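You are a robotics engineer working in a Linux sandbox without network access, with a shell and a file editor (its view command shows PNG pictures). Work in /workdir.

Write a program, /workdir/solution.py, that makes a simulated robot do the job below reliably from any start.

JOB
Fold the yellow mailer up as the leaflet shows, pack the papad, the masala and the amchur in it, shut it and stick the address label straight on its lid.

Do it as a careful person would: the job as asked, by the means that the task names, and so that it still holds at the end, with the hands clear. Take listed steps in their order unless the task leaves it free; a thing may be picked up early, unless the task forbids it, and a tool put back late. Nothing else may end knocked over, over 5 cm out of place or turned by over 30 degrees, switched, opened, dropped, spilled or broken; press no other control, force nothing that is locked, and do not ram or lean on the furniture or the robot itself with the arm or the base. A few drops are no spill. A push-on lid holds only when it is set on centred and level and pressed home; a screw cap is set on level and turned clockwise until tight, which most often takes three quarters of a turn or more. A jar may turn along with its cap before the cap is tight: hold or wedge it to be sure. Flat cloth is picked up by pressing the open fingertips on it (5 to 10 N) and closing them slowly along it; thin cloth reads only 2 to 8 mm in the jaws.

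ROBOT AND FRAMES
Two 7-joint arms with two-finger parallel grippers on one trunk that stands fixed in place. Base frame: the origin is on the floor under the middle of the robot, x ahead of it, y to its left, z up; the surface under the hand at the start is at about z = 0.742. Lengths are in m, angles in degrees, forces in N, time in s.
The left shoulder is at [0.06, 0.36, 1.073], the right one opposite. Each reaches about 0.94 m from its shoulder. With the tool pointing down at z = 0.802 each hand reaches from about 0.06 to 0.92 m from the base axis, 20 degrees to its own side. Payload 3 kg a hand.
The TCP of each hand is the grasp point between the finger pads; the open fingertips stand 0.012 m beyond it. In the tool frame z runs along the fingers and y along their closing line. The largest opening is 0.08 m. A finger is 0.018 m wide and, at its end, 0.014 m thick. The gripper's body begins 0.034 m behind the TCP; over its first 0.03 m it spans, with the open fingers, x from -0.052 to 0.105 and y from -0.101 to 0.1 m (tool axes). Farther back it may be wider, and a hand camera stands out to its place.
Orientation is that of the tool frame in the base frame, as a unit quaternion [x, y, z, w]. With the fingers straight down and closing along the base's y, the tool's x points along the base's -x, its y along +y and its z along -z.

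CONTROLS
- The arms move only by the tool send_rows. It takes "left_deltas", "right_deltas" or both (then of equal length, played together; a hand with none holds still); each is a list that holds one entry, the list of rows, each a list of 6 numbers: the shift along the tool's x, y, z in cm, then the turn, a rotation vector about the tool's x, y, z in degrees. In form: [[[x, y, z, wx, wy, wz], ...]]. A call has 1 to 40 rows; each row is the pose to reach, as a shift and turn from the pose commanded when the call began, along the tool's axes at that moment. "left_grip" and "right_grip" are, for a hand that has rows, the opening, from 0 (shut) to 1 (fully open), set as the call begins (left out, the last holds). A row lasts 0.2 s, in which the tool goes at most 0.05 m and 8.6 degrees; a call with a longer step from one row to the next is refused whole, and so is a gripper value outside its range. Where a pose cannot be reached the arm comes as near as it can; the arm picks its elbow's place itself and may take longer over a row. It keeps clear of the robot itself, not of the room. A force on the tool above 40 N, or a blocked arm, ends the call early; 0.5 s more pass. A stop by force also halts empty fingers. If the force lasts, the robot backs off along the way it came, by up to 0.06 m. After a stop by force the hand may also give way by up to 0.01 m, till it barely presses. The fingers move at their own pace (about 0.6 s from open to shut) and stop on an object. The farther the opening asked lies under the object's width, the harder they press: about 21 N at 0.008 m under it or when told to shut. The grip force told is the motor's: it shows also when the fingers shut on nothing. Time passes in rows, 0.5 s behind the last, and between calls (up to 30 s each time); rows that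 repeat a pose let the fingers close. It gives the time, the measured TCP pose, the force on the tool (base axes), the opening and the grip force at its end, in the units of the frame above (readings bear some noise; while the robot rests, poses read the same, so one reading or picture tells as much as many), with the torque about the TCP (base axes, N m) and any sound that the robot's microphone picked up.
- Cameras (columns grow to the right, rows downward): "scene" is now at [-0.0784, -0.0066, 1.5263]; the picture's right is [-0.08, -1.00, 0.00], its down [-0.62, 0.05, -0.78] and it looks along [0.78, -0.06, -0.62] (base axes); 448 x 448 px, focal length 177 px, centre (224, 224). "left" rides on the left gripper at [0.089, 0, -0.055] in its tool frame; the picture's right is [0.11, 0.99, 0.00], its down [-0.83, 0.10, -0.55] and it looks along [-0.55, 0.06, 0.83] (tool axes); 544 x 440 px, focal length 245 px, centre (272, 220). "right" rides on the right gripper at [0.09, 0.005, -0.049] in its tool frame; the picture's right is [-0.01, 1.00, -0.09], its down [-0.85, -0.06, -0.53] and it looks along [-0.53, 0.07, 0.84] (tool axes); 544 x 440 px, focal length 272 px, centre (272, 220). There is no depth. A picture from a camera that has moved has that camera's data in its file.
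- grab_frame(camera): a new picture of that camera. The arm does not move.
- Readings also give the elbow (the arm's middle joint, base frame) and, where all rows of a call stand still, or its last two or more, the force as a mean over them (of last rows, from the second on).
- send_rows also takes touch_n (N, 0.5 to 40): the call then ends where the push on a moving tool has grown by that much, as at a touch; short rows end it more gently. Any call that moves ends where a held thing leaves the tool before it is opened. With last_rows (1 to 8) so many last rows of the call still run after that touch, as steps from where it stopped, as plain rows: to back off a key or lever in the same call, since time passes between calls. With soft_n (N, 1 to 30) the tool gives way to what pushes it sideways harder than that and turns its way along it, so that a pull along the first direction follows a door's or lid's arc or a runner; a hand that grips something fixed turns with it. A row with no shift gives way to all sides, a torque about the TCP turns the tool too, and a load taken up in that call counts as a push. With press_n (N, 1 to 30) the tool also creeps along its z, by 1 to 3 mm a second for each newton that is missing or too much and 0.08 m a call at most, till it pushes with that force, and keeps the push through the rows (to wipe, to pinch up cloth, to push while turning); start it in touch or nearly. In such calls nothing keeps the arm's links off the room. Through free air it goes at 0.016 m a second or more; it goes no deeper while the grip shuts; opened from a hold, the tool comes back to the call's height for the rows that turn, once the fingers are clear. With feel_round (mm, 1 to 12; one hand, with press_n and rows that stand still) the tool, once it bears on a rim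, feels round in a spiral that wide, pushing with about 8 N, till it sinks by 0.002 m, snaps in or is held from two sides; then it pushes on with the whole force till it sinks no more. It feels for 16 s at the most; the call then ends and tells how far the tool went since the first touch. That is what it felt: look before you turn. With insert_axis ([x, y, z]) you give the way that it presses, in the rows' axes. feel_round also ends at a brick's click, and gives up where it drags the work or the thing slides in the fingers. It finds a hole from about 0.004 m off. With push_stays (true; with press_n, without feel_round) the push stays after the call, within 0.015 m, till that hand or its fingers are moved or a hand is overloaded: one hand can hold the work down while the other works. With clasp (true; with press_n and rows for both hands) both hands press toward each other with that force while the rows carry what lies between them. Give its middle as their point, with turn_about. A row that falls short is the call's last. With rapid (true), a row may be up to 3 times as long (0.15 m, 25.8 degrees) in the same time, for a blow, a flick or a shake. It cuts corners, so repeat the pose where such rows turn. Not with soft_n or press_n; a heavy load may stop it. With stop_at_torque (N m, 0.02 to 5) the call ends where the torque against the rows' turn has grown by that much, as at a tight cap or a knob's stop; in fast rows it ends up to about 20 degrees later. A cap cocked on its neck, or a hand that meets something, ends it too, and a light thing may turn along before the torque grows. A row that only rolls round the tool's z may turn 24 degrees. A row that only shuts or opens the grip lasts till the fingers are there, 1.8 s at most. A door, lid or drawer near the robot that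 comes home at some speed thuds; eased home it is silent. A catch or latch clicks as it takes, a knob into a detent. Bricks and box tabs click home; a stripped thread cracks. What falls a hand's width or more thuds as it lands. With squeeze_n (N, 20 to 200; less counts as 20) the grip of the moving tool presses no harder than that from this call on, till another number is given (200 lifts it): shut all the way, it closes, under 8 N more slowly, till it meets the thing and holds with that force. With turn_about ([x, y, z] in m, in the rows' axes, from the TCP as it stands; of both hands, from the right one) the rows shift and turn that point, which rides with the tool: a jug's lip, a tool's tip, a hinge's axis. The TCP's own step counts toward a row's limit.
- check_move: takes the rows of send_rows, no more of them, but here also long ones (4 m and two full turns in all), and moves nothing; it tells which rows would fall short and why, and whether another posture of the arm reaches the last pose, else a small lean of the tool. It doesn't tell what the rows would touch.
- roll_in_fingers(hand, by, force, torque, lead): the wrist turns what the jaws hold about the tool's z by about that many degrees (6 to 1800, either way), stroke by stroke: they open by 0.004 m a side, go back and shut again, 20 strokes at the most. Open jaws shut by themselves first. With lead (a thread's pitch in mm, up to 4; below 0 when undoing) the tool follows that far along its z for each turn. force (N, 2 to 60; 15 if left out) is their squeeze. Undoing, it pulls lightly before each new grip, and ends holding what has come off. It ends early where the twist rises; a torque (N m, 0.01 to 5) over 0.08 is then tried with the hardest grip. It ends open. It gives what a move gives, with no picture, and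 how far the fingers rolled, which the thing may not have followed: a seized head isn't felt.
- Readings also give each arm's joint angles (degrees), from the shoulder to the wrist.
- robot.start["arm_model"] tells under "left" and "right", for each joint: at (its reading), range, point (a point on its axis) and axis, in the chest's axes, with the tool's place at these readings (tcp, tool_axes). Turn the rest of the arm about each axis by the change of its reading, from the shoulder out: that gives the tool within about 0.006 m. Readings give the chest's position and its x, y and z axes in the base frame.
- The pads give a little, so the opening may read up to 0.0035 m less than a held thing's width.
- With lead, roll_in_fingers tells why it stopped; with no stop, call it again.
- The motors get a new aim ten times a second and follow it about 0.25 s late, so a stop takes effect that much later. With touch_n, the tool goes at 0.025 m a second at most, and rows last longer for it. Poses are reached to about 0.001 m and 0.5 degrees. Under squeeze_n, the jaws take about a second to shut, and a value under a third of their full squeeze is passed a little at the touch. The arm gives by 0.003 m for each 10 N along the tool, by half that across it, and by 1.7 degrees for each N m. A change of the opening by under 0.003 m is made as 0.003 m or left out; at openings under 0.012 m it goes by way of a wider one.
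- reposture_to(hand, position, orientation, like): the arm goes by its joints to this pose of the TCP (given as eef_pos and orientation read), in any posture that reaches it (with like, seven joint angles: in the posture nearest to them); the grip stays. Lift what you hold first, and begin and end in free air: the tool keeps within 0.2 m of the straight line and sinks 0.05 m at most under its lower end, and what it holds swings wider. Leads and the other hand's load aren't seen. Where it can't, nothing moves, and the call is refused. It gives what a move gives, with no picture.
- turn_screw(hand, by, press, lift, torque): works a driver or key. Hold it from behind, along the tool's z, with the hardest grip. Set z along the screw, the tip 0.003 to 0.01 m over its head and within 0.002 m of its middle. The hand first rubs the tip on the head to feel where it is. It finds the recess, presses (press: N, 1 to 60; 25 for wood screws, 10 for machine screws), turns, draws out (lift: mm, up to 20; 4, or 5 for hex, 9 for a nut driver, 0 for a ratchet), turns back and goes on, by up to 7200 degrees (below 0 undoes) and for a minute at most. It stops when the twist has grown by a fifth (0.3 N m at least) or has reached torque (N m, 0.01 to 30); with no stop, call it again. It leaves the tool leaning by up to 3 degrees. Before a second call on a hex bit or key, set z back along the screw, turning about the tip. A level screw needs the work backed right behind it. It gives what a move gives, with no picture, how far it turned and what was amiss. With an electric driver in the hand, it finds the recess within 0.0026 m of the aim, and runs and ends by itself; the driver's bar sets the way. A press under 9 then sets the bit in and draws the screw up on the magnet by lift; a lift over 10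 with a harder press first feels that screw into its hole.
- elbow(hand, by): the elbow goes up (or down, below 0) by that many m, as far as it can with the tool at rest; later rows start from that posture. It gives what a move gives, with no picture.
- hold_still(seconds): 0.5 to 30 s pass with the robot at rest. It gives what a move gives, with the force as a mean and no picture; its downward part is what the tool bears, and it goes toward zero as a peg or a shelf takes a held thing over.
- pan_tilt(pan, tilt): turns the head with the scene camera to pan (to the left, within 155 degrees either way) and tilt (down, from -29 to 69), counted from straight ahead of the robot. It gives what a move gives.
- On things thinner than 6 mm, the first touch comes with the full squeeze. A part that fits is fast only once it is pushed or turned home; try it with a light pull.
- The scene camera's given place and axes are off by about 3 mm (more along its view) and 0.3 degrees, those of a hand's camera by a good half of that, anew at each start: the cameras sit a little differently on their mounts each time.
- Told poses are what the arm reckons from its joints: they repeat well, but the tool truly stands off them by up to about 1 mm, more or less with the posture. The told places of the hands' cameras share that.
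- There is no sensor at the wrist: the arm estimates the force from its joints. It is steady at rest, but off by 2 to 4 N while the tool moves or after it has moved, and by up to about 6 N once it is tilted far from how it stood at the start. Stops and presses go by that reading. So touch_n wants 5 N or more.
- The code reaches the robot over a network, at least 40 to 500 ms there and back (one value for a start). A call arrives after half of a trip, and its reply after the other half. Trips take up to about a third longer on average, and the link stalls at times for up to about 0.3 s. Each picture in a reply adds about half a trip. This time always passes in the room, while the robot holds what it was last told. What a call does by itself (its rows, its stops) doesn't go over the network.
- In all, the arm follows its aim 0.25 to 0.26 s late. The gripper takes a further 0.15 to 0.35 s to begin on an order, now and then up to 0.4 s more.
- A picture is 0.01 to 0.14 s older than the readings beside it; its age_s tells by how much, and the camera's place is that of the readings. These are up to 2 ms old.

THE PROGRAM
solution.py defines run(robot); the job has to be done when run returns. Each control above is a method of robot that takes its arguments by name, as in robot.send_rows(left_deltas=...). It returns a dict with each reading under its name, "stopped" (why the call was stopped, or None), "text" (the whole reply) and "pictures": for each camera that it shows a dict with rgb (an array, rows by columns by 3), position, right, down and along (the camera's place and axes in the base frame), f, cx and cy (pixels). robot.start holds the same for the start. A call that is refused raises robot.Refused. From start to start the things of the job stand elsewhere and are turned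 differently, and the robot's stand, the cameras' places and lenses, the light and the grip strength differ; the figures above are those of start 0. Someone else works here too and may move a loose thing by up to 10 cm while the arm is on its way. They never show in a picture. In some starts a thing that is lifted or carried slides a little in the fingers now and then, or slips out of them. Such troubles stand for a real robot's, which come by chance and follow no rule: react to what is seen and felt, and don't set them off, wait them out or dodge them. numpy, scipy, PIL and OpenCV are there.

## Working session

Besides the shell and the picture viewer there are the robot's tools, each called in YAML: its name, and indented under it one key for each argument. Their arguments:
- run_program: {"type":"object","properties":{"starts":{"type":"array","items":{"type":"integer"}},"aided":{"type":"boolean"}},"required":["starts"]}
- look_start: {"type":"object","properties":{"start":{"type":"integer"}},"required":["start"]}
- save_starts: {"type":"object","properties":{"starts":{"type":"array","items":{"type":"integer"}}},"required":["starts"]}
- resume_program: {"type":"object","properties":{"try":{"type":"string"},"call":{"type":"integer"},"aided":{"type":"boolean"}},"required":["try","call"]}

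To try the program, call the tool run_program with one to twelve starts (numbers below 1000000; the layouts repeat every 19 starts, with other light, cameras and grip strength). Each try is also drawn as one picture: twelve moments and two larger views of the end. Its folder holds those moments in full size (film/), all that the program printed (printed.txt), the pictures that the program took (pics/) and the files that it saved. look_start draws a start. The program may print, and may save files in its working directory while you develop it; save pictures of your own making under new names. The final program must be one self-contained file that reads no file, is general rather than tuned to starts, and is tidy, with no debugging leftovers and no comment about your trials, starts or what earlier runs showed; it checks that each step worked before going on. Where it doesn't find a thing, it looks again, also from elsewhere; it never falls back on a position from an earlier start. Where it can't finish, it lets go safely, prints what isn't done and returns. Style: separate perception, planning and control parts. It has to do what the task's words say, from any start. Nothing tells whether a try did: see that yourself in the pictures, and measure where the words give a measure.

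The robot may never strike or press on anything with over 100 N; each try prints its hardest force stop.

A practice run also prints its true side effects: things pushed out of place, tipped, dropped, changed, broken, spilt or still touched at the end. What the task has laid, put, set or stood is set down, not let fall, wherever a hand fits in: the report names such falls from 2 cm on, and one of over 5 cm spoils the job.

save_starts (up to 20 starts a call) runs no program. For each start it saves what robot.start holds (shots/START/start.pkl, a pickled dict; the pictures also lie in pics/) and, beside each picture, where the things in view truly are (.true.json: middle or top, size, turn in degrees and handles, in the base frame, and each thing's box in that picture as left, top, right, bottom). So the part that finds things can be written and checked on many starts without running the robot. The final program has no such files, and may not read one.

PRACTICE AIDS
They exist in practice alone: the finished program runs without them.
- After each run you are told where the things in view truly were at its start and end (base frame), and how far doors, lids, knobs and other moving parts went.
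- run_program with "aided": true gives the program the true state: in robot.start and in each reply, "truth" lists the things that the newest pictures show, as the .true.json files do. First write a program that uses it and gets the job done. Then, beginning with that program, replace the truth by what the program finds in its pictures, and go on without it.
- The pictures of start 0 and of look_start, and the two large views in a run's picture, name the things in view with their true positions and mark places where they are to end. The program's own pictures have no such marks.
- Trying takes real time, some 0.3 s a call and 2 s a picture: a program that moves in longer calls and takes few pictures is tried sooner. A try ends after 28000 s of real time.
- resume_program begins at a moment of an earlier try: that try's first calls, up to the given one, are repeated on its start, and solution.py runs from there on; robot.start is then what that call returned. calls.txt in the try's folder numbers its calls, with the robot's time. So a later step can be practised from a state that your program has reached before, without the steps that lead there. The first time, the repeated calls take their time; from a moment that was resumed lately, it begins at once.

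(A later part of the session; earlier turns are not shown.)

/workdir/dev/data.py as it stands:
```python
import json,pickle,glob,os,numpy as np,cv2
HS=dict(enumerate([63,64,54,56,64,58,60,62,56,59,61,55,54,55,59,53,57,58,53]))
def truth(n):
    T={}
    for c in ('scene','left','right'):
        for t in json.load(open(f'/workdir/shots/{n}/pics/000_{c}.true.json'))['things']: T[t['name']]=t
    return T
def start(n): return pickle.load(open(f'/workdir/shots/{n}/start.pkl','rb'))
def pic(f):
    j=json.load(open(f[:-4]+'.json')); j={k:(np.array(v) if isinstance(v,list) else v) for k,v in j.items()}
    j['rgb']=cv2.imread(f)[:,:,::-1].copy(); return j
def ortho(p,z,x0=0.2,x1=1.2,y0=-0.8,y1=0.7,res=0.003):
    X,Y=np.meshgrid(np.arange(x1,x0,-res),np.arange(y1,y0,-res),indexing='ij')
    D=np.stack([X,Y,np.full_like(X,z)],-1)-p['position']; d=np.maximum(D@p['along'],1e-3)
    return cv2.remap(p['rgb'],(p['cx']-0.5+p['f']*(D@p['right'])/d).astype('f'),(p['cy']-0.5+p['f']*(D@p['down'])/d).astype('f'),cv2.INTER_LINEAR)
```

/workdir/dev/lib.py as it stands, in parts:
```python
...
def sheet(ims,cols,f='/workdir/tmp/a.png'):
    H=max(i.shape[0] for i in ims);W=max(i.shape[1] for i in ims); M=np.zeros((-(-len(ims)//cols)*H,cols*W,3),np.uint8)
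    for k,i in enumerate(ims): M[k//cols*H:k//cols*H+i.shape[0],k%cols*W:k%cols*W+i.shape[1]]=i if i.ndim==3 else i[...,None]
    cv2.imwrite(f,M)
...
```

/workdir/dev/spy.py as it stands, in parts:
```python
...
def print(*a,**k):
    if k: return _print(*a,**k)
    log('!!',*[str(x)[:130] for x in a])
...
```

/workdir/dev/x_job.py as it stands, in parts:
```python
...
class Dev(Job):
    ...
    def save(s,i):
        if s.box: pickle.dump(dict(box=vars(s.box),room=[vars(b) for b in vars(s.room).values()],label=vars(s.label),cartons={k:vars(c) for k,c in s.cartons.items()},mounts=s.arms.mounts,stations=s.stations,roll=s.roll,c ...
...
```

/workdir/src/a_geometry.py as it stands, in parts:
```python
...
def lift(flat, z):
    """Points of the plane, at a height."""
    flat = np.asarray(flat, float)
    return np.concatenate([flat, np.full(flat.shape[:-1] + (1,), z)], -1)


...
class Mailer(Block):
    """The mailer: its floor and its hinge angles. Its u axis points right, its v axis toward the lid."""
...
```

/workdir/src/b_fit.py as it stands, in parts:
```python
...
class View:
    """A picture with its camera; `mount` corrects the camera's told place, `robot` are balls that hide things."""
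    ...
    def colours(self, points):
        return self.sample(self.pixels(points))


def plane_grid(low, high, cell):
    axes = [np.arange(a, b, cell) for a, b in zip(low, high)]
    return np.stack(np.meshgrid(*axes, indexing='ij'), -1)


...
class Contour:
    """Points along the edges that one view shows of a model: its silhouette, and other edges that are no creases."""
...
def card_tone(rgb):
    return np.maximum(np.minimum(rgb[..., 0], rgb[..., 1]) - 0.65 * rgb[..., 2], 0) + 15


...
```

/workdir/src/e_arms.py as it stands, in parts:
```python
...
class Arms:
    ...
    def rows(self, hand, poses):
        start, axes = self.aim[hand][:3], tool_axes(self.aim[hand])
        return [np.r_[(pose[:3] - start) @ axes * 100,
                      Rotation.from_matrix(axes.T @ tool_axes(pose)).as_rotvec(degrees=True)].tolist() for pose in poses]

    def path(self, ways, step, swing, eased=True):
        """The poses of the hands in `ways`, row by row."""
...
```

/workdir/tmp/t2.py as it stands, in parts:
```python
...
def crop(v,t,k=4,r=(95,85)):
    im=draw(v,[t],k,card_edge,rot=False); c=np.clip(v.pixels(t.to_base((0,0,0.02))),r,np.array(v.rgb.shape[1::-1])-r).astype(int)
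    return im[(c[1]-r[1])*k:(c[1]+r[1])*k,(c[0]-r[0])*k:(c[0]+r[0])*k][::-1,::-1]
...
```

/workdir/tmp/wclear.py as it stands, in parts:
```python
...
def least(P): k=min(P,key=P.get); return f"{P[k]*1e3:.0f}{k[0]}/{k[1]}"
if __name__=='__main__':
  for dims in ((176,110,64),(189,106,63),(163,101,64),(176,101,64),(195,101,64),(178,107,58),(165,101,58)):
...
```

```bash
cd /workdir && rm -f tmp/a.png && python3 - <<'P'
from PIL import Image
d='runs/082_start79/pics/'
ims=[Image.open(d+n) for n in ('002_scene.png','005_left.png','006_right.png')]
W=sum(i.width for i in ims); o=Image.new('RGB',(W,448)); x=0
for i in ims: o.paste(i,(x,0)); x+=i.width
o.save('tmp/a.png')
P
cat dev/lib.py | head -60
```

```text
import sys,glob,time; sys.path.insert(0,'/workdir/dev')
from data import *
for f in sorted(glob.glob('/workdir/src/[a-d]_*.py')): exec(compile(open(f).read(),f,'exec'))
def true_mailer(n):
    m=truth(n)['yellow mailer']; return Mailer(*m['centre'][:2],m['foot_top_z'][0],m['yaw'],*m['size'][:2],HS[n]/1000)
def diff(a,b): return ' '.join(f'{k[0]}{(getattr(a,k)-getattr(b,k))*1000:+.1f}' for k in ('x','y','z','length','width','height'))+f' yaw{wrap(a.yaw-b.yaw):+.1f}'
def draw(view,models,scale=2,tone=None,rot=True,spacing=0.005):
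    im=cv2.resize(view.rgb[:,:,::-1],None,fx=scale,fy=scale,interpolation=cv2.INTER_CUBIC).clip(0,255).astype('u1')
    for m in models:
        c=Contour(m,view,spacing)
        if not len(c.start): continue
        at=c.pixels(slab_corners(m)); w=c.match(slab_corners(m),tone,1)[3] if tone else np.ones(len(at))
        for p,k in zip(at,w): cv2.circle(im,tuple(np.int32(np.round((p+0.5)*scale-0.5))),1,(255,255,0) if k>0.4 else (255,0,255),-1)
    return im if view.camera=='scene' or not rot else im[::-1,::-1].copy()
def sheet(ims,cols,f='/workdir/tmp/a.png'):
    H=max(i.shape[0] for i in ims);W=max(i.shape[1] for i in ims); M=np.zeros((-(-len(ims)//cols)*H,cols*W,3),np.uint8)
    for k,i in enumerate(ims): M[k//cols*H:k//cols*H+i.shape[0],k%cols*W:k%cols*W+i.shape[1]]=i if i.ndim==3 else i[...,None]
    cv2.imwrite(f,M)
def load(d,mounts=None):
    """views of a run, each with .raw (last reading) and .T (truth so far)"""
    mounts={c:np.zeros(6) for c in ('left','right','scene')} if mounts is None else mounts
    fs=sorted([f for f in glob.glob(d+'/pics/*.png') if '/000_' not in f],key=lambda f:int(os.path.basename(f).split('_')[0])); out=[]; T={}
    for l in open(d+'/raw.jsonl'):
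        r=json.loads(l); fresh={t['name'].replace('yellow mailer ',''):t for t in r.get('truth',[])}; T={**T,**fresh}
        if 'left_eef_pos' in r: last=r
        if r['call']=='grab_frame' and fs:
            f=fs.pop(0); c=f[:-4].split('_')[-1]
            poses={h:pose_of(np.array(last[h+'_eef_pos']),Rotation.from_quat(last[h+'_orientation']).as_matrix(),0) for h in HANDS}
            v=View(c,pic(f),mounts[c],np.vstack([hand_balls(poses[h],last[h+'_gripper_width']) for h in HANDS])); v.raw=last; v.T=T; v.fresh=fresh; v.where=r['where']; v.n=r['n']; v.poses=poses; out.append(v)
    return out
def survey_dir(n): return glob.glob(f'/workdir/runs/06[123]_start{n}')[0]
def tblock(t): return Block(*t['centre'][:2],t['foot_top_z'][0],t['yaw'],*t['size'])
def surveyed(n):
    m,k=pickle.load(open('/workdir/tmp/cal.pkl','rb'))[n]; return Mailer(**m),load(survey_dir(n),k)
```

View /workdir/tmp/a.png

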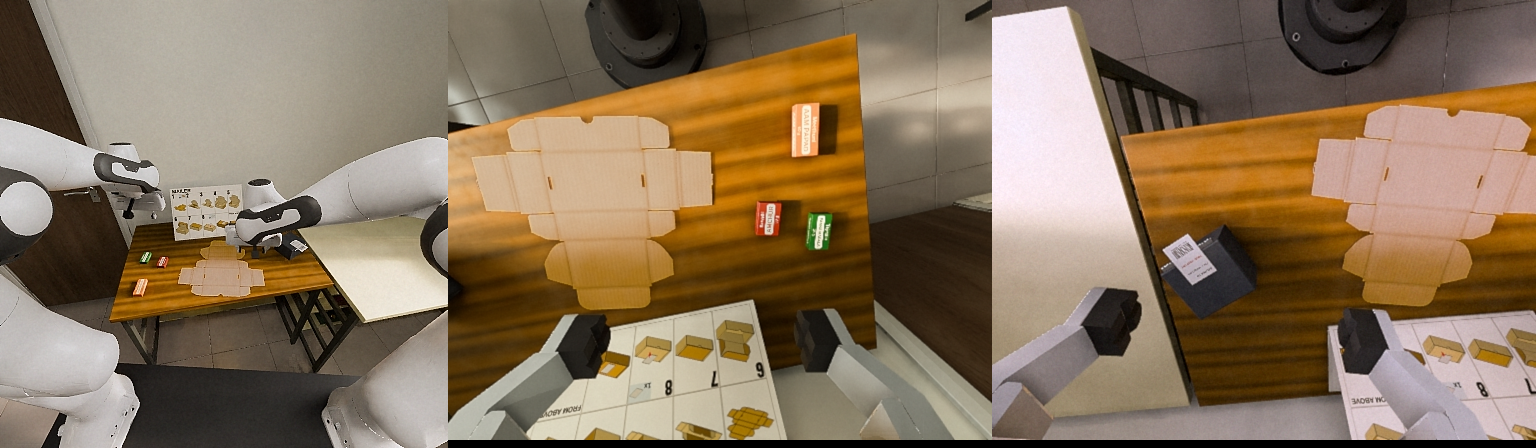

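```bash
cd /workdir && ls shots | tr '\n' ' '; cat dev/data.py; rm -f tmp/a.png && python3 - <<'P'
from PIL import Image
import glob
ims=[]
for n in (3,22,41,60,79):
    f=(glob.glob(f'shots/{n}/pics/000_scene.png')+glob.glob(f'runs/*_start{n}/pics/000_scene.png'))
    if f: ims.append(Image.open(f[0]).crop((90,170,350,340)))
for n in range(19):
    f=(glob.glob(f'shots/{n}/pics/*scene.png')+glob.glob(f'runs/*_start{n}/pics/000_scene.png'))
    ims.append(Image.open(f[0]).crop((90,170,350,340)))
o=Image.new('RGB',(260*6,170*4))
for k,i in enumerate(ims): o.paste(i,(k%6*260,k//6*170))
o.save('tmp/a.png'); print(len(ims))
P
```

```text
0 1 10 11 12 13 14 15 16 17 18 2 3 4 5 6 7 8 9 import json,pickle,glob,os,numpy as np,cv2
HS=dict(enumerate([63,64,54,56,64,58,60,62,56,59,61,55,54,55,59,53,57,58,53]))
def truth(n):
    T={}
    for c in ('scene','left','right'):
        for t in json.load(open(f'/workdir/shots/{n}/pics/000_{c}.true.json'))['things']: T[t['name']]=t
    return T
def start(n): return pickle.load(open(f'/workdir/shots/{n}/start.pkl','rb'))
def pic(f):
    j=json.load(open(f[:-4]+'.json')); j={k:(np.array(v) if isinstance(v,list) else v) for k,v in j.items()}
    j['rgb']=cv2.imread(f)[:,:,::-1].copy(); return j
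def ortho(p,z,x0=0.2,x1=1.2,y0=-0.8,y1=0.7,res=0.003):
    X,Y=np.meshgrid(np.arange(x1,x0,-res),np.arange(y1,y0,-res),indexing='ij')
    D=np.stack([X,Y,np.full_like(X,z)],-1)-p['position']; d=np.maximum(D@p['along'],1e-3)
    return cv2.remap(p['rgb'],(p['cx']-0.5+p['f']*(D@p['right'])/d).astype('f'),(p['cy']-0.5+p['f']*(D@p['down'])/d).astype('f'),cv2.INTER_LINEAR)
24
```

View /workdir/tmp/a.png

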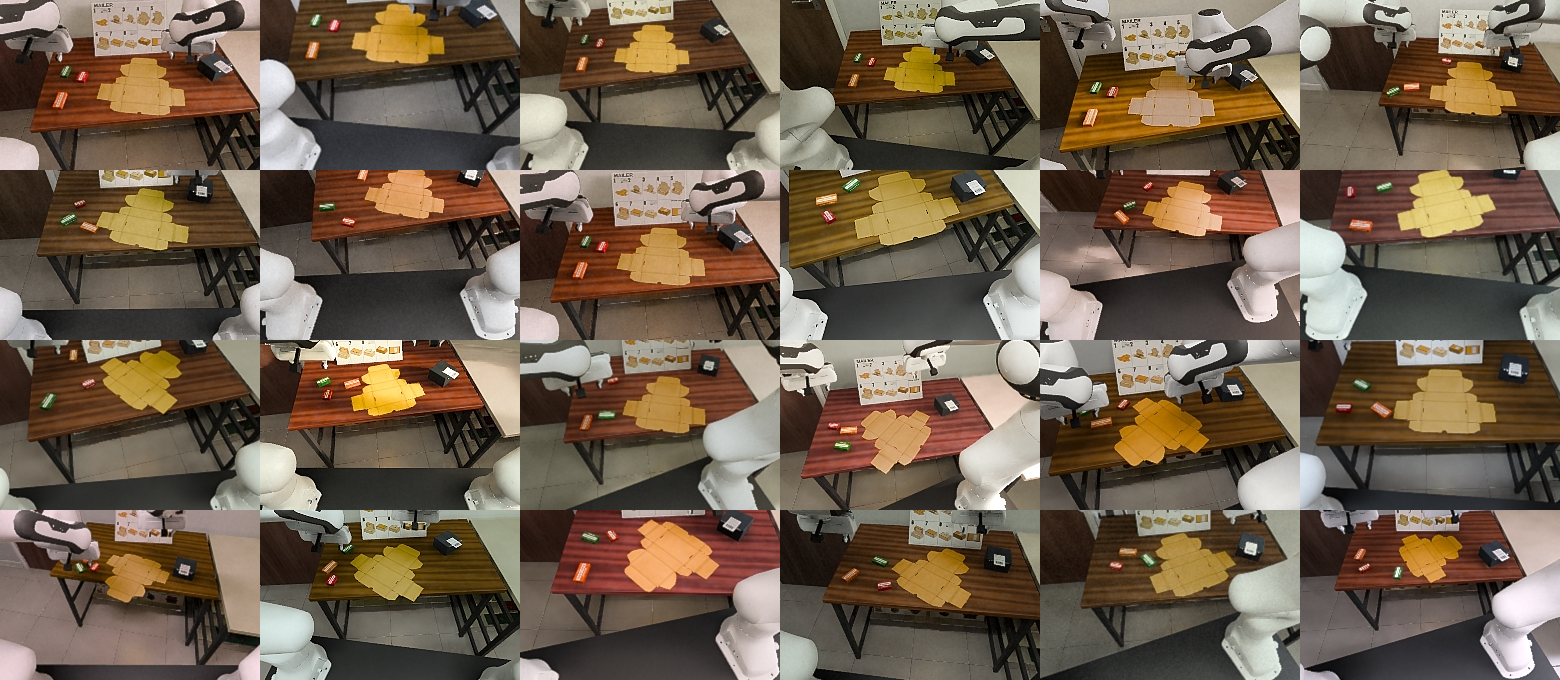

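```bash
cd /workdir && cat src/c_room.py
```

```text
CARTONS = {'papad': (27, 0.085), 'masala': (120, 0.075), 'amchur': (7, 0.059)}      # hue, usual length
CARTON_WIDTH, CARTON_HEIGHT = 0.04, 0.0195
LABEL_SIZE = (0.05, 0.075, 0.0004)
FEEDER_SIZE = (0.12, 0.118, 0.075)
LEAFLET_SIZE = (0.42, 0.16, 0.24)


@dataclass
class Room:
    """What stays where it is. The v axis of each points away from the robot."""
    table: Block
    leaflet: Block
    feeder: Block


def mosaic(views, points, feature):
    """The mean of a feature over the views that show each point, and whether any does."""
    shown = [view.shows(points) for view in views]
    total = sum(feature(view.colours(points)) * seen for view, seen in zip(views, shown))
    count = np.sum(shown, 0)
    return (total / np.maximum(count, 1)).astype(np.float32), (count > 0).astype(np.float32)


def patch_mean(values, seen, cell, yaw, middle, size):
    """For every cell, the mean over a rectangle set off from it; and the share of that rectangle in view."""
    half = int((math.hypot(*middle) + math.hypot(*size) / 2) / cell) + 1
    near = plane_grid((-half, -half), (half + 1, half + 1), 1) * cell
    inside = np.clip(0.5 - Block(*rz(yaw)[:2, :2] @ middle, 0, yaw, *size, 0).gap(near) / cell, 0, 1)
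    kernel = (inside / inside.sum()).astype(np.float32)
    share = cv2.filter2D(seen, -1, kernel, borderType=cv2.BORDER_CONSTANT)
    return cv2.filter2D(values * seen, -1, kernel, borderType=cv2.BORDER_CONSTANT) / np.maximum(share, 1e-3), share


def best_place(grid, yaws, score):
    """The greatest score(yaw) over a grid: (score, x, y, yaw)."""
    scores = ((score(yaw), yaw) for yaw in yaws)
    return max((values.max(), *grid.reshape(-1, 2)[values.argmax()], yaw) for values, yaw in scores)


def whiteness(rgb):
    return rgb.min(-1)


def warmth(rgb):
    return (rgb[..., 0] - rgb[..., 2]) / (rgb[..., 0] + 30)


def find_table(views, blank):
    """The wooden top: its front edge and its two ends."""
    def step(frame, points, inward):
        rise, count = 0, 0
        for view in views:
            inner, outer = (frame.to_base(lift(points + side * 0.008 * np.array(inward), 0)) for side in (1, -1))
            seen = view.shows(inner) & view.shows(outer)
            rise += (np.clip(warmth(view.colours(inner)) - warmth(view.colours(outer)), -0.12, 0.12) * seen).sum(1)
            count += seen.sum(1)
        return np.convolve(rise / np.maximum(count, points.shape[1]), np.ones(5), 'same')

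    fronts, ends = plane_grid((-0.34, -0.45), (0, 0.45), 0.003)[:, ::6, ::-1], []
    scores = [(step(blank.but(yaw=yaw), fronts, (0, 1)), yaw) for yaw in np.arange(-120, -60, 0.75)]
    score, yaw = max(scores, key=lambda pair: pair[0].max())
    front, frame = fronts[score.argmax(), 0, 1], blank.but(yaw=yaw)
    for side in (-1, 1):
        points = plane_grid((0.28, front + 0.02), (0.75, front + 0.35), 0.003)[:, ::4] * (side, 1)
        ends.append(points[step(frame, points, (-side, 0)).argmax(), 0, 0])
    return Block(*frame.to_base((np.mean(ends), front + 0.3, 0)), yaw, ends[1] - ends[0], 0.6, 0)


def find_leaflet(views, table):
    """The leaflet and its stand, by the line where its white foot meets the table."""
    cell, (length, depth, _) = 0.005, LEAFLET_SIZE
    grid = plane_grid((-0.5, -0.05), (0.5, 0.28), cell)
    white, seen = mosaic(views, table.to_base(lift(grid, 0)), lambda rgb: np.log(whiteness(rgb) + 30))

    def score(yaw):
        paper, wood = (patch_mean(white, seen, cell, yaw, (0, v), (length, 0.016)) for v in (0.01, -0.01))
        return (paper[0] - wood[0]) * np.minimum(paper[1], wood[1])

    _, u, v, yaw = best_place(grid, range(-24, 25, 2), score)
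    return Block(*table.to_base((u, v, 0) + rz(yaw) @ (0, depth / 2, 0)), table.yaw + yaw, *LEAFLET_SIZE)


def label_edge(view, colours):
    return falls(whiteness(colours)) / 15


def fit_label(views, label, reaches=(4, 3, 2, 1.3, 1)):
    label, found = fit_edges(label, dict(x=0.008, y=0.008, yaw=8), views, label_edge, reaches, 0.003)
    return label, quality(found)


def find_held_label(view, ahead):
    """The label in the fingers, in a frame whose origin is at the fingertips and whose v axis runs along them."""
    guesses = [Block(*rz(yaw) @ (0, ahead, 0), yaw, *LABEL_SIZE) for yaw in range(-24, 25, 8)]
    return max((fit_label([view], guess) for guess in guesses), key=lambda fit: fit[1])


def find_label(views, table):
    """The white label on its dark feeder. Returns it and the quality of the match."""
    cell, z = 0.004, table.z + FEEDER_SIZE[2]
    grid = plane_grid((-0.6, -0.4), (0.6, 0.35), cell)
    points = table.to_base(lift(grid, FEEDER_SIZE[2]))
    white, seen = mosaic(views, points, lambda rgb: np.log(whiteness(rgb) + 30))
    dark, _ = mosaic(views, points, lambda rgb: np.log(np.maximum(2 * rgb[..., 0] - rgb[..., 2], 0) + 30))

    def score(yaw):
        paper, share = patch_mean(white, seen, cell, yaw, (0, 0), LABEL_SIZE[:2])
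        around = [patch_mean(dark, seen, cell, yaw, *part) for part in (
            ((0, 0.068), (0.11, 0.055)), ((-0.042, 0.02), (0.028, 0.05)), ((0.042, 0.02), (0.028, 0.05)))]
        return (paper - np.max([mean for mean, _ in around], 0)) * share * np.min([part for _, part in around], 0)

    _, u, v, yaw = best_place(grid, range(0, 360, 8), score)
    guesses = [Block(*table.to_base((u, v, 0))[:2], z, wrap(table.yaw + yaw + more), *LABEL_SIZE) for more in range(-30, 31, 10)]
    return max((fit_label(views, guess, (8, 5, 3, 2, 1.3, 1)) for guess in guesses), key=lambda fit: fit[1])


def feeder_under(label):
    return Block(*label.to_base((0, 0.045, -FEEDER_SIZE[2])), label.yaw, *FEEDER_SIZE)


def hue_of(rgb):
    """Hue and saturation."""
    hsv = cv2.cvtColor(np.float32(rgb).reshape(1, -1, 3), cv2.COLOR_RGB2HSV).reshape(np.shape(rgb))
    return hsv[..., 0], hsv[..., 1]


def carton_colour(view, carton):
    spots = [(u * carton.length, v * carton.width, carton.height) for u in (-.33, -.28, .28, .33) for v in (-.36, .36)]
    return np.median(view.colours(carton.to_base(spots)), 0)


def fit_carton(views, carton):
    """Fits a carton's top face, which is of one colour but for its white name strip."""
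    def edge(view, colours):
        paint = carton_colour(view, carton)
        white = whiteness(view.colours(carton.to_base(np.linspace((-.02, -.005, 0), (.02, .005, 0)) + UP * carton.height)))
        unlike = np.linalg.norm(colours - paint, axis=-1) / np.linalg.norm(paint)
        inside = np.maximum(np.exp(-unlike / 0.6), 1.5 * whiteness(colours) / white.max() - 0.3)
        sharp = np.linalg.norm(falls(colours), axis=-1) / (0.08 * np.linalg.norm(paint))
        before = np.pad(inside, ((0, 0), (2, 0)), 'edge')[:, :-6]
        after = np.pad(inside, ((0, 0), (0, 2)), 'edge')[:, 6:]
        return sharp * np.clip((np.minimum(before, 0.9) - after) / 0.1, 0, 1)

    spreads = dict(x=0.008, y=0.008, yaw=8, length=0.008, width=0.003)
    carton, found = fit_edges(carton, spreads, views, edge, (5, 3, 2, 1.3, 1), 0.002)
    return carton, quality(found)


def find_cartons(views, table, obstacles=(), middle=None, reach=0.16, floor=0.):
    """Cartons that lie flat, on the whole table or round a place: name -> Block."""
    cell = 0.002
    if middle is None:
        grid = plane_grid(table.corners().min(0)[:2], table.corners().max(0)[:2], cell)
    else:
        grid = plane_grid(middle[:2] - reach, middle[:2] + reach, cell)
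    points = lift(grid, table.z + floor + CARTON_HEIGHT)
    white, seen = mosaic(views, points, whiteness)
    yaws, ridges = range(0, 180, 10), []
    for yaw in yaws:
        strip, *sides = (patch_mean(white, seen, cell, yaw, (0, v), (0.07, 0.011)) for v in (0, -0.014, 0.014))
        ridges.append(np.min([(strip[0] - mean) * share for mean, share in sides], 0) * strip[1])
    ridge = np.max(ridges, 0) * (table.gap(grid) < 0)
    for obstacle in obstacles:
        ridge *= obstacle.gap(grid) > 0.015
    matches = []
    for _ in range(6):
        at = np.unravel_index(ridge.argmax(), ridge.shape)
        if ridge[at] < 20:
            break
        strength = min(ridge[at] / 50, 1)
        guess = Block(*grid[at], table.z + floor, yaws[np.argmax(np.array(ridges)[:, at[0], at[1]])], 0.06,
                      CARTON_WIDTH, CARTON_HEIGHT)
        ridge *= guess.gap(grid) > 0.018
        showing = [view for view in views if view.shows(guess.corners(CARTON_HEIGHT)).sum() > 2]
        if not showing:
            continue
        hue, saturation = hue_of(np.mean([carton_colour(view, guess) for view in showing], 0))
        for name, (usual_hue, length) in CARTONS.items():
            miss = abs(wrap(hue - usual_hue)) / (40 if name == 'masala' else 20)
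            if miss < 1 and saturation > 0.3:
                carton, fit = fit_carton(showing, guess.but(length=length))
                score = fit * strength - 0.3 * miss ** 2 - 0.2 * ((carton.length - length) / 0.015) ** 2
                matches.append((score, name, carton))
    cartons = {}
    for score, name, carton in sorted(matches, key=lambda match: -match[0]):
        if score > 0.25 and name not in cartons and all(other.gap(carton.origin) > 0 for other in cartons.values()):
            cartons[name] = carton
    return cartons
```

save_starts:
  starts: [1000,1001,1002,1003,1004,1005,1006,1007,1008,1009,1010,1011,1012,1013,1014,1015,1016,1017,1018,79]

```text
shots/1000: start.pkl, pics/000_scene.true.json, pics/000_right.true.json, pics/000_left.true.json
shots/1001: start.pkl, pics/000_scene.true.json, pics/000_right.true.json, pics/000_left.true.json
shots/1002: start.pkl, pics/000_scene.true.json, pics/000_right.true.json, pics/000_left.true.json
shots/1003: start.pkl, pics/000_scene.true.json, pics/000_right.true.json, pics/000_left.true.json
shots/1004: start.pkl, pics/000_scene.true.json, pics/000_right.true.json, pics/000_left.true.json
shots/1005: start.pkl, pics/000_scene.true.json, pics/000_right.true.json, pics/000_left.true.json
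shots/1006: start.pkl, pics/000_scene.true.json, pics/000_right.true.json, pics/000_left.true.json
shots/1007: start.pkl, pics/000_scene.true.json, pics/000_right.true.json, pics/000_left.true.json
shots/1008: start.pkl, pics/000_scene.true.json, pics/000_right.true.json, pics/000_left.true.json
shots/1009: start.pkl, pics/000_scene.true.json, pics/000_right.true.json, pics/000_left.true.json
shots/1010: start.pkl, pics/000_scene.true.json, pics/000_right.true.json, pics/000_left.true.json
shots/1011: start.pkl, pics/000_scene.true.json, pics/000_right.true.json, pics/000_left.true.json
shots/1012: start.pkl, pics/000_scene.true.json, pics/000_right.true.json, pics/000_left.true.json
shots/1013: start.pkl, pics/000_scene.true.json, pics/000_right.true.json, pics/000_left.true.json
shots/1014: start.pkl, pics/000_scene.true.json, pics/000_right.true.json, pics/000_left.true.json
shots/1015: start.pkl, pics/000_scene.true.json, pics/000_right.true.json, pics/000_left.true.json
shots/1016: start.pkl, pics/000_scene.true.json, pics/000_right.true.json, pics/000_left.true.json
shots/1017: start.pkl, pics/000_scene.true.json, pics/000_right.true.json, pics/000_left.true.json
shots/1018: start.pkl, pics/000_scene.true.json, pics/000_right.true.json, pics/000_left.true.json
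shots/79: start.pkl, pics/000_scene.true.json, pics/000_right.true.json, pics/000_left.true.json
```

```bash
cd /workdir; du -sh shots; df -h . | tail -1
```

```text
114M	shots
/dev/vda        252G  7.2G   74G   9% /
```

save_starts:
  starts: [1019,1020,1021,1022,1023,1024,1025,1026,1027,1028,1029,1030,1031,1032,1033,1034,1035,1036,1037,1038]

```text
shots/1019: start.pkl, pics/000_scene.true.json, pics/000_right.true.json, pics/000_left.true.json
shots/1020: start.pkl, pics/000_scene.true.json, pics/000_right.true.json, pics/000_left.true.json
shots/1021: start.pkl, pics/000_scene.true.json, pics/000_right.true.json, pics/000_left.true.json
shots/1022: start.pkl, pics/000_scene.true.json, pics/000_right.true.json, pics/000_left.true.json
shots/1023: start.pkl, pics/000_scene.true.json, pics/000_right.true.json, pics/000_left.true.json
shots/1024: start.pkl, pics/000_scene.true.json, pics/000_right.true.json, pics/000_left.true.json
shots/1025: start.pkl, pics/000_scene.true.json, pics/000_right.true.json, pics/000_left.true.json
shots/1026: start.pkl, pics/000_scene.true.json, pics/000_right.true.json, pics/000_left.true.json
shots/1027: start.pkl, pics/000_scene.true.json, pics/000_right.true.json, pics/000_left.true.json
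shots/1028: start.pkl, pics/000_scene.true.json, pics/000_right.true.json, pics/000_left.true.json
shots/1029: start.pkl, pics/000_scene.true.json, pics/000_right.true.json, pics/000_left.true.json
shots/1030: start.pkl, pics/000_scene.true.json, pics/000_right.true.json, pics/000_left.true.json
shots/1031: start.pkl, pics/000_scene.true.json, pics/000_right.true.json, pics/000_left.true.json
shots/1032: start.pkl, pics/000_scene.true.json, pics/000_right.true.json, pics/000_left.true.json
shots/1033: start.pkl, pics/000_scene.true.json, pics/000_right.true.json, pics/000_left.true.json
shots/1034: start.pkl, pics/000_scene.true.json, pics/000_right.true.json, pics/000_left.true.json
shots/1035: start.pkl, pics/000_scene.true.json, pics/000_right.true.json, pics/000_left.true.json
shots/1036: start.pkl, pics/000_scene.true.json, pics/000_right.true.json, pics/000_left.true.json
shots/1037: start.pkl, pics/000_scene.true.json, pics/000_right.true.json, pics/000_left.true.json
shots/1038: start.pkl, pics/000_scene.true.json, pics/000_right.true.json, pics/000_left.true.json
```

save_starts:
  starts: [1039,1040,1041,1042,1043,1044,1045,1046,1047,1048,1049,1050,1051,1052,1053,1054,1055,1056,1057,1058]

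```text
shots/1039: start.pkl, pics/000_scene.true.json, pics/000_right.true.json, pics/000_left.true.json
shots/1040: start.pkl, pics/000_scene.true.json, pics/000_right.true.json, pics/000_left.true.json
shots/1041: start.pkl, pics/000_scene.true.json, pics/000_right.true.json, pics/000_left.true.json
shots/1042: start.pkl, pics/000_scene.true.json, pics/000_right.true.json, pics/000_left.true.json
shots/1043: start.pkl, pics/000_scene.true.json, pics/000_right.true.json, pics/000_left.true.json
shots/1044: start.pkl, pics/000_scene.true.json, pics/000_right.true.json, pics/000_left.true.json
shots/1045: start.pkl, pics/000_scene.true.json, pics/000_right.true.json, pics/000_left.true.json
shots/1046: start.pkl, pics/000_scene.true.json, pics/000_right.true.json, pics/000_left.true.json
shots/1047: start.pkl, pics/000_scene.true.json, pics/000_right.true.json, pics/000_left.true.json
shots/1048: start.pkl, pics/000_scene.true.json, pics/000_right.true.json, pics/000_left.true.json
shots/1049: start.pkl, pics/000_scene.true.json, pics/000_right.true.json, pics/000_left.true.json
shots/1050: start.pkl, pics/000_scene.true.json, pics/000_right.true.json, pics/000_left.true.json
shots/1051: start.pkl, pics/000_scene.true.json, pics/000_right.true.json, pics/000_left.true.json
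shots/1052: start.pkl, pics/000_scene.true.json, pics/000_right.true.json, pics/000_left.true.json
shots/1053: start.pkl, pics/000_scene.true.json, pics/000_right.true.json, pics/000_left.true.json
shots/1054: start.pkl, pics/000_scene.true.json, pics/000_right.true.json, pics/000_left.true.json
shots/1055: start.pkl, pics/000_scene.true.json, pics/000_right.true.json, pics/000_left.true.json
shots/1056: start.pkl, pics/000_scene.true.json, pics/000_right.true.json, pics/000_left.true.json
shots/1057: start.pkl, pics/000_scene.true.json, pics/000_right.true.json, pics/000_left.true.json
shots/1058: start.pkl, pics/000_scene.true.json, pics/000_right.true.json, pics/000_left.true.json
```

save_starts:
  starts: [1059,1060,1061,1062,1063,1064,1065,1066,1067,1068,1069,1070,1071,1072,1073,1074,1075,1076,1077,1078]

```text
shots/1059: start.pkl, pics/000_scene.true.json, pics/000_right.true.json, pics/000_left.true.json
shots/1060: start.pkl, pics/000_scene.true.json, pics/000_right.true.json, pics/000_left.true.json
shots/1061: start.pkl, pics/000_scene.true.json, pics/000_right.true.json, pics/000_left.true.json
shots/1062: start.pkl, pics/000_scene.true.json, pics/000_right.true.json, pics/000_left.true.json
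shots/1063: start.pkl, pics/000_scene.true.json, pics/000_right.true.json, pics/000_left.true.json
shots/1064: start.pkl, pics/000_scene.true.json, pics/000_right.true.json, pics/000_left.true.json
shots/1065: start.pkl, pics/000_scene.true.json, pics/000_right.true.json, pics/000_left.true.json
shots/1066: start.pkl, pics/000_scene.true.json, pics/000_right.true.json, pics/000_left.true.json
shots/1067: start.pkl, pics/000_scene.true.json, pics/000_right.true.json, pics/000_left.true.json
shots/1068: start.pkl, pics/000_scene.true.json, pics/000_right.true.json, pics/000_left.true.json
shots/1069: start.pkl, pics/000_scene.true.json, pics/000_right.true.json, pics/000_left.true.json
shots/1070: start.pkl, pics/000_scene.true.json, pics/000_right.true.json, pics/000_left.true.json
shots/1071: start.pkl, pics/000_scene.true.json, pics/000_right.true.json, pics/000_left.true.json
shots/1072: start.pkl, pics/000_scene.true.json, pics/000_right.true.json, pics/000_left.true.json
shots/1073: start.pkl, pics/000_scene.true.json, pics/000_right.true.json, pics/000_left.true.json
shots/1074: start.pkl, pics/000_scene.true.json, pics/000_right.true.json, pics/000_left.true.json
shots/1075: start.pkl, pics/000_scene.true.json, pics/000_right.true.json, pics/000_left.true.json
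shots/1076: start.pkl, pics/000_scene.true.json, pics/000_right.true.json, pics/000_left.true.json
shots/1077: start.pkl, pics/000_scene.true.json, pics/000_right.true.json, pics/000_left.true.json
shots/1078: start.pkl, pics/000_scene.true.json, pics/000_right.true.json, pics/000_left.true.json
```

save_starts:
  starts: [1079,1080,1081,1082,1083,1084,1085,1086,1087,1088,1089,1090,1091,1092,1093,1094,1095,1096,1097,1098]

```text
shots/1079: start.pkl, pics/000_scene.true.json, pics/000_right.true.json, pics/000_left.true.json
shots/1080: start.pkl, pics/000_scene.true.json, pics/000_right.true.json, pics/000_left.true.json
shots/1081: start.pkl, pics/000_scene.true.json, pics/000_right.true.json, pics/000_left.true.json
shots/1082: start.pkl, pics/000_scene.true.json, pics/000_right.true.json, pics/000_left.true.json
shots/1083: start.pkl, pics/000_scene.true.json, pics/000_right.true.json, pics/000_left.true.json
shots/1084: start.pkl, pics/000_scene.true.json, pics/000_right.true.json, pics/000_left.true.json
shots/1085: start.pkl, pics/000_scene.true.json, pics/000_right.true.json, pics/000_left.true.json
shots/1086: start.pkl, pics/000_scene.true.json, pics/000_right.true.json, pics/000_left.true.json
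shots/1087: start.pkl, pics/000_scene.true.json, pics/000_right.true.json, pics/000_left.true.json
shots/1088: start.pkl, pics/000_scene.true.json, pics/000_right.true.json, pics/000_left.true.json
shots/1089: start.pkl, pics/000_scene.true.json, pics/000_right.true.json, pics/000_left.true.json
shots/1090: start.pkl, pics/000_scene.true.json, pics/000_right.true.json, pics/000_left.true.json
shots/1091: start.pkl, pics/000_scene.true.json, pics/000_right.true.json, pics/000_left.true.json
shots/1092: start.pkl, pics/000_scene.true.json, pics/000_right.true.json, pics/000_left.true.json
shots/1093: start.pkl, pics/000_scene.true.json, pics/000_right.true.json, pics/000_left.true.json
shots/1094: start.pkl, pics/000_scene.true.json, pics/000_right.true.json, pics/000_left.true.json
shots/1095: start.pkl, pics/000_scene.true.json, pics/000_right.true.json, pics/000_left.true.json
shots/1096: start.pkl, pics/000_scene.true.json, pics/000_right.true.json, pics/000_left.true.json
shots/1097: start.pkl, pics/000_scene.true.json, pics/000_right.true.json, pics/000_left.true.json
shots/1098: start.pkl, pics/000_scene.true.json, pics/000_right.true.json, pics/000_left.true.json
```

```bash
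cd /workdir && rm -f tmp/a.png && cat > tmp/col1.py <<'P'
import sys; sys.path.insert(0,'dev')
from lib import *
def tm(n):
    m=truth(n)['yellow mailer']; return Mailer(*m['centre'][:2],m['foot_top_z'][0],m['yaw'],*m['size'][:2],HS[n%19]/1000)
NS=sorted(int(d) for d in os.listdir('shots'))
if __name__=='__main__':
  ims=[];rows=[]
  for n in NS:
    try: b=tm(n)
    except KeyError: print(n,'no mailer in truth'); continue
    v=View('scene',pic(f'shots/{n}/pics/000_scene.png'))
    c=Contour(b,v,0.01)
    ci,co=(v.colours((c.points+k*c.beyond)[None])[0] for k in (-2.5,2.5))
    i,o=np.median(ci,0),np.median(co,0)
    t=lambda c:card_tone(c)+0.3*c[...,1]
    con=np.median((t(ci)-t(co))/(0.05*(t(ci)+t(co))))
    rows.append((con,n,i,o))
    g=b.origin+lift(plane_grid((-.22,-.4),(.26,.45),0.005)[::-1,::-1],0)
    im=v.colours(g)[...,::-1].clip(0,255).astype('u1').copy(); cv2.putText(im,str(n),(2,12),0,0.4,(255,255,255),1); ims.append((con,im))
  for r in sorted(rows,key=lambda r:r[0])[:14]: print(f'{r[0]:.1f}',r[1],r[2].round(),r[3].round())
  print(np.percentile([r[0] for r in rows],[0,5,10,25,50,75,100]).round(1))
  sheet([i for _,i in sorted(ims,key=lambda p:p[0])][:63],9)
P
OMP_NUM_THREADS=1 python3 tmp/col1.py
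```

```text
1.5 1078 [238. 192. 150.] [200. 119.  39.]
1.8 79 [188. 152. 109.] [134.  84.  12.]
3.4 1011 [178. 137.  71.] [113.  75.  25.]
4.0 1015 [207. 150.  62.] [129.  81.  23.]
4.1 1081 [172. 131.  81.] [127.  74.  36.]
4.3 1006 [189. 154.  64.] [120.  81.  12.]
4.5 1043 [208. 161. 109.] [154.  84.  39.]
4.6 1005 [198. 156.  76.] [122.  84.  24.]
4.7 4 [187. 159.  85.] [107.  78.  28.]
4.7 1053 [179. 136.  70.] [103.  67.  29.]
4.9 17 [171. 136.  62.] [103.  74.  33.]
5.1 1087 [199. 169. 105.] [153.  91.  51.]
5.1 1012 [198. 147.  61.] [119.  75.  22.]
5.2 13 [179. 128.  59.] [92. 59.  9.]
[ 1.5  4.5  5.1  6.   6.8  7.6 10.1]
```

View /workdir/tmp/a.png

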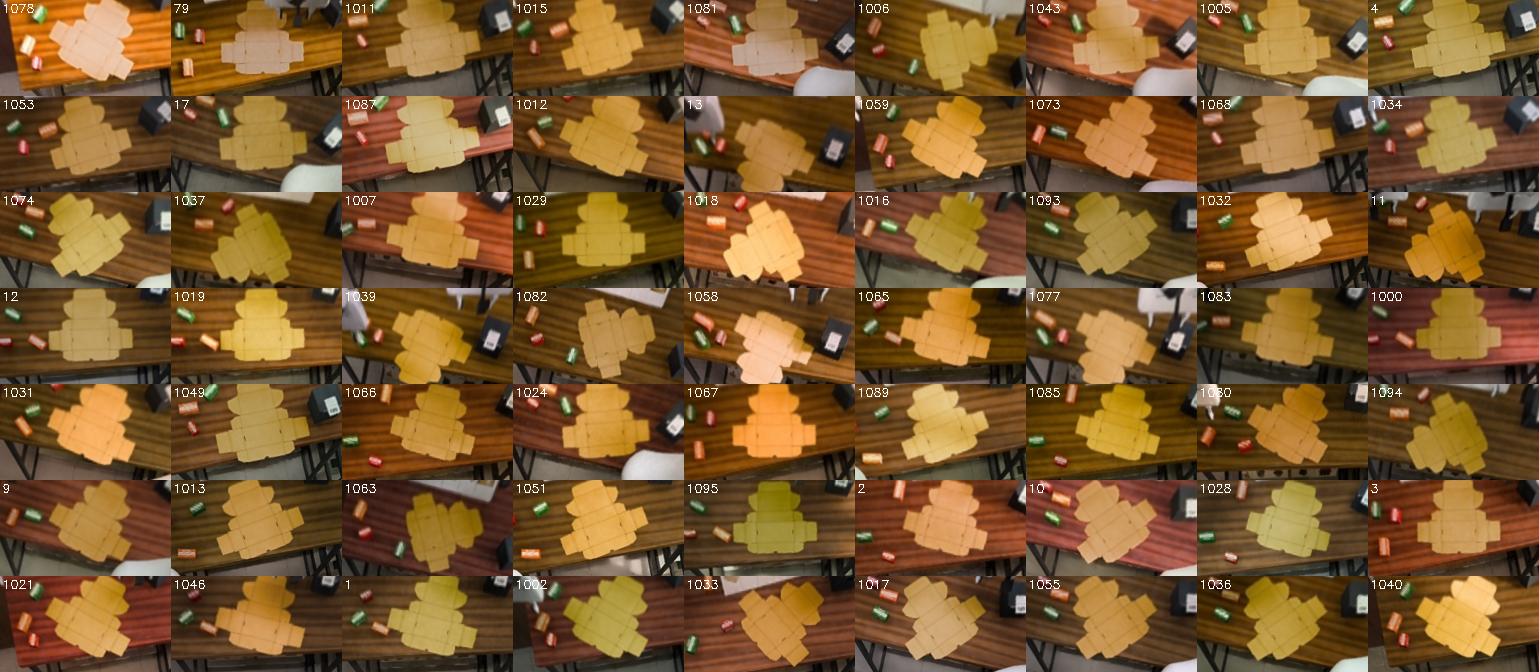

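```bash
cd /workdir && cat dev/trk.py; ls dev; grep -n "card_tone\|blank_edge\|card_edge" src/*.py; ls runs | sed 's/_start.*//' | uniq -c | tail -14 | tr '\n' ' '
```

```text
exec(open('/workdir/dev/lib.py').read())
ANGLE={'front wall':'front','back wall':'back','lid':'lid','tuck flap':'flap'}
for h_ in HANDS: ANGLE.update({f'{h_} {a}':f'{h_}_{b}' for a,b in (('outer wall','outer'),('wall top','rim'),('inner wall','inner'),('front ear','front_ear'),('back ear','back_ear'),('lid wing','wing'))})
def short(k): return ''.join(w[0] for w in k.split('_')) if '_' in k else k[:2]
_s=start(0); ARMS={h:ArmModel(_s['arm_model'][h],_s['chest position']) for h in HANDS}
def tracks(run,only=None):
    """yields (n, where, views, prior, expected, truth pose+angles, fresh angle names)"""
    d='/workdir/runs/'+run.replace('_','_start'); R=[json.loads(l) for l in open(d+'/raw.jsonl')]
    fs=sorted([f for f in glob.glob(d+'/pics/*.png') if '/000_' not in f],key=lambda f:int(os.path.basename(f).split('_')[0])); P=dict(zip([r['n'] for r in R if r['call']=='grab_frame'],fs))
    f=open(d+'/tracks.pkl','rb')
    while 1:
        try: n0,n1,prior,e,box,mounts=pickle.load(f)
        except EOFError: return
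        if only and n1 not in only or n0+1 not in P or n0>=len(R): continue
        last=[r for r in R[:n0] if 'left_eef_pos' in r][-1]
        balls=np.vstack([hand_balls(pose_of(np.array(last[h+'_eef_pos']),Rotation.from_quat(last[h+'_orientation']).as_matrix(),0),last[h+'_gripper_width']) for h in HANDS]+[ARMS[h].balls(np.array(last[h+'_joint angles'])) for h in HANDS])
        views=[View(P[n][:-4].split('_')[-1],pic(P[n]),mounts[P[n][:-4].split('_')[-1]],balls) for n in range(n0+1,n1+1) if n in P]
        T={t['name'].replace('yellow mailer ',''):t for r in R[n0:n1] for t in r.get('truth',[])}; prior=Mailer(**prior); A={ANGLE[k]:T[k]['now'] for k in ANGLE if k in T}
        t=prior.but(**e).but(**A)
        if 'yellow mailer' in T: m=T['yellow mailer']; t=t.but(x=m['centre'][0],y=m['centre'][1],yaw=m['yaw'])
        else:
            k=[k for k in ('front wall','back wall','left outer wall','right outer wall') if k in T]
            if k: dd=np.mean([np.array(T[q]['centre'])-t.slabs()[ANGLE[q]][0].mean(0) for q in k],0); t=t.but(x=t.x+dd[0],y=t.y+dd[1])
        yield n1,'/'.join(w.split('+')[0].replace('fold_','') for w in R[n0]['where'] if not w.startswith('track')),views,prior,e,t,A,T
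base.py
calls.py
clear.py
data.py
dry.py
dry2.py
dry_stubs.py
e1.py
e2.py
e3.py
ed.py
fitc.py
fitc2.py
inhand.py
kin.py
last.sh
lg.sh
lib.py
mk.sh
model.py
mont.py
moves.py
opt_ear.py
opt_ear2.py
raw.py
scan.py
seq.py
seq1.py
seq2.py
spy.py
surv.py
trk.py
trkeval.py
x.py
x_job.py
x_label.py
src/b_fit.py:180:def card_tone(rgb):
src/b_fit.py:184:def blank_edge(view, colours):
src/b_fit.py:185:    tone = card_tone(colours) + 0.3 * colours[..., 1]
src/b_fit.py:194:    slope = np.stack(np.gradient(cv2.GaussianBlur(np.log(card_tone(view.colours(points))), (0, 0), 1)), -1)
src/b_fit.py:205:    fits = [fit_edges(guess.but(x=x, y=y, yaw=yaw), spreads, [view], blank_edge)
src/b_fit.py:213:def card_edge(view, colours):
src/b_fit.py:215:    return np.maximum(blank_edge(view, colours), falls(yellow) / (0.2 * yellow.mean(1, keepdims=True)))
src/b_fit.py:225:        tones = (np.log(card_tone(view.colours(pairs @ rz(angle).T + box.origin + shifts)) + 20) for angle in turns)
src/b_fit.py:245:    box, found = fit_edges(box, spreads, views, card_edge, (5, 3, 2, 1.3, 1))
src/b_fit.py:258:        models.append(fit_edges(guess, dict.fromkeys(hinges[::2], 7), views, card_edge, (8, 5, 3, 2, 1), only=hinges)[0])
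src/f_job.py:106:        box, _ = fit_edges(box, dict(BLANK_SPREADS, z=0.01), wide[:2], blank_edge)
src/f_job.py:121:        self.box, found = fit_edges(box, BLANK_SPREADS, views, blank_edge, mounts=CAMERAS)
      1 069       6 070       8 071      12 072      12 073      12 074       1 075       1 076       5 077       4 078      10 079       6 080       6 081      10 082 
```

```bash
cd /workdir && cat dev/x_job.py dev/spy.py; ls runs/082_start70 | head -40 | tr '\n' ' '
```

```text
ANGLE={'front wall':'front','back wall':'back','lid':'lid','tuck flap':'flap'}
for h_ in HANDS: ANGLE.update({f'{h_} {a}':f'{h_}_{b}' for a,b in (('outer wall','outer'),('wall top','rim'),('inner wall','inner'),('front ear','front_ear'),('back ear','back_ear'),('lid wing','wing'))})
def short(k): return ''.join(w[0] for w in k.split('_')) if '_' in k else k[:2]
_fm=follow_mailer
def follow_mailer(*a):
    global Q
    b,Q=_fm(*a); return b,Q
_fh=find_held_label
def find_held_label(*a):
    b,q=_fh(*a); log(f'  held label {b.x*1000:.1f} {b.y*1000:.1f} {b.yaw:.1f} q{q:.2f}'); return b,q
class Dev(Job):
    def labelled(s):
        r=super().labelled(); l,q=fit_label(s.views[:2],label_place(s.box)); log('  label',(s.box.to_local(l.origin)*1000).round(1),f'{wrap(l.yaw-s.box.yaw):.1f} q{q:.2f}',r); return r
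    def track(s,**e):
        prior=s.box; n=s.robot.n
        try: super().track(**e)
        finally:
            with open('tracks.pkl','ab') as f: pickle.dump((n,s.robot.n,vars(prior),e,vars(s.box),{k:v.copy() for k,v in s.arms.mounts.items()}),f)
        T=s.robot.T; b=s.box
        if 'yellow mailer' in T:
            m=T['yellow mailer']; t=b.but(x=m['centre'][0],y=m['centre'][1],yaw=m['yaw'],**{ANGLE[k]:T[k]['now'] for k in ANGLE if k in T and T[k]['n']>n})
            d=(b.to_local(t.origin)*1000)[:2]
            log(f'[{s.robot.n}]',sys._getframe(1).f_code.co_name,f'{d[0]:.1f},{d[1]:.1f},{wrap(t.yaw-b.yaw):.1f} q{Q:.2f}',*(['tilt',m['tilt']] if m['tilt'] else []),*[f'{short(k)}={t.get(k):.0f}/{b.get(k):.0f}' for k in t.angles if k in e or abs(t.get(k)-b.get(k))>4])
            if TRUTH: s.box=t
        else:
            d=(prior.to_local(b.origin)*1000)[:2]
            log(f'[{s.robot.n}]',sys._getframe(1).f_code.co_name,f'moved {d[0]:.1f},{d[1]:.1f},{wrap(b.yaw-prior.yaw):.1f} q{Q:.2f}',*[f'{short(k)}={b.get(k):.0f}' for k in b.angles if k in e or abs(prior.get(k)-b.get(k))>4])
        return s.box
    def feel_edge(s,*a):
        r=super().feel_edge(*a); log(f'  edge {r*1000:.1f}'); return r
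    def feel_table(s,*a):
        r=super().feel_table(*a); log(f'  table {r*1000:.1f}'); return r
    def save(s,i):
        if s.box: pickle.dump(dict(box=vars(s.box),room=[vars(b) for b in vars(s.room).values()],label=vars(s.label),cartons={k:vars(c) for k,c in s.cartons.items()},mounts=s.arms.mounts,stations=s.stations,roll=s.roll,carrier=s.arms.carrier),open(f'state{i}.pkl','wb'))
    def restore(s,f):
        d=pickle.load(open(f,'rb')); s.box=Mailer(**d['box']); s.room=Room(*[Block(**b) for b in d['room']]); s.label=Block(**d['label']); s.cartons={k:Block(**c) for k,c in d['cartons'].items()}; s.stations=d['stations'] if 'stations' in d else np.array([d['station']]*2) if d['station'] is not None else None; s.roll=d.get('roll'); s.arms.carrier=d.get('carrier')
        for k in d['mounts']: s.arms.mounts[k][:]=d['mounts'][k]
def last_box(run,call):
    f=open(f'/workdir/runs/{run}/tracks.pkl','rb'); b=None
    try:
        while 1:
            t=pickle.load(f)
            if t[1]<=call: b=t[4]
    except EOFError: return Mailer(**b)
def run(robot):
    import traceback
    robot=Spy(robot); job=Dev(robot)
    if FIRST: job.restore(f'/workdir/runs/{FROM}/state{FIRST}.pkl')
    try:
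        if 'custom' in globals(): return custom(job)
        for i,a in list(enumerate(job.steps()))[FIRST:LAST]:
            job.save(i); log(f'== {i} @{robot.n} t={job.arms.reply["time"]:.0f}',getattr(a[1],'func',a[1]).__name__); job.attempt(*a)
        job.save(i+1); log(f'== {i+1} @{robot.n} t={job.arms.reply["time"]:.0f} END')
    except (Failed,GaveUp) as e: log('FAILED',e)
    except Exception: log(traceback.format_exc())

# ---- development only
import json, pickle, sys
def log(*a):
    with open('log.txt', 'a') as f: print(*a, file=f)
_print=print
def print(*a,**k):
    if k: return _print(*a,**k)
    log('!!',*[str(x)[:130] for x in a])
class Spy:
    def __init__(s, robot):
        s.r = robot; s.start = robot.start; s.Refused = robot.Refused; s.n = 0; s.T = {}; s.see(s.start)
    def see(s, r):
        s.fresh = set()
        for t in r.get('truth', []):
            k = t['name'].replace('yellow mailer ', ''); s.T[k] = {**t, 'n': s.n}; s.fresh.add(k)
    def __getattr__(s, name):
        def call(**k):
            s.n += 1; r = getattr(s.r, name)(**k); s.see(r)
            f = sys._getframe(1); where = []
            while f and f.f_code.co_name != 'run':
                if f.f_code.co_name not in ('move', 'go', 'look', '<listcomp>', 'nudge', 'jaws', 'attempt'): where.append(f'{f.f_code.co_name}+{f.f_lineno-f.f_code.co_firstlineno}')
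                f = f.f_back
            with open('raw.jsonl', 'a') as f: f.write(json.dumps({'n': s.n, 'call': name, 'where': where, **{a: v for a, v in r.items() if a not in ('pictures', 'text')}}) + '\n')
            if r.get('stopped'): log(f'[{s.n}] STOP', where[:2], r['stopped'][8:75])
            for a, v in r.items():
                if 'out of reach' in a or a in ('heard',): log(f'[{s.n}] ##', where[:2], a[:24], str(v)[:150])
            return r
        return call
    def block(s, name):
        t = s.T[name]; return Block(*t['centre'][:2], t['foot_top_z'][0], t['yaw'], *t['size'])
calls.txt film film.png log.txt pics printed.txt raw.jsonl solution.py state1.pkl state10.pkl state11.pkl state12.pkl state13.pkl state14.pkl state15.pkl state16.pkl state17.pkl state2.pkl state3.pkl state4.pkl state5.pkl state6.pkl state7.pkl state8.pkl state9.pkl tracks.pkl 
```

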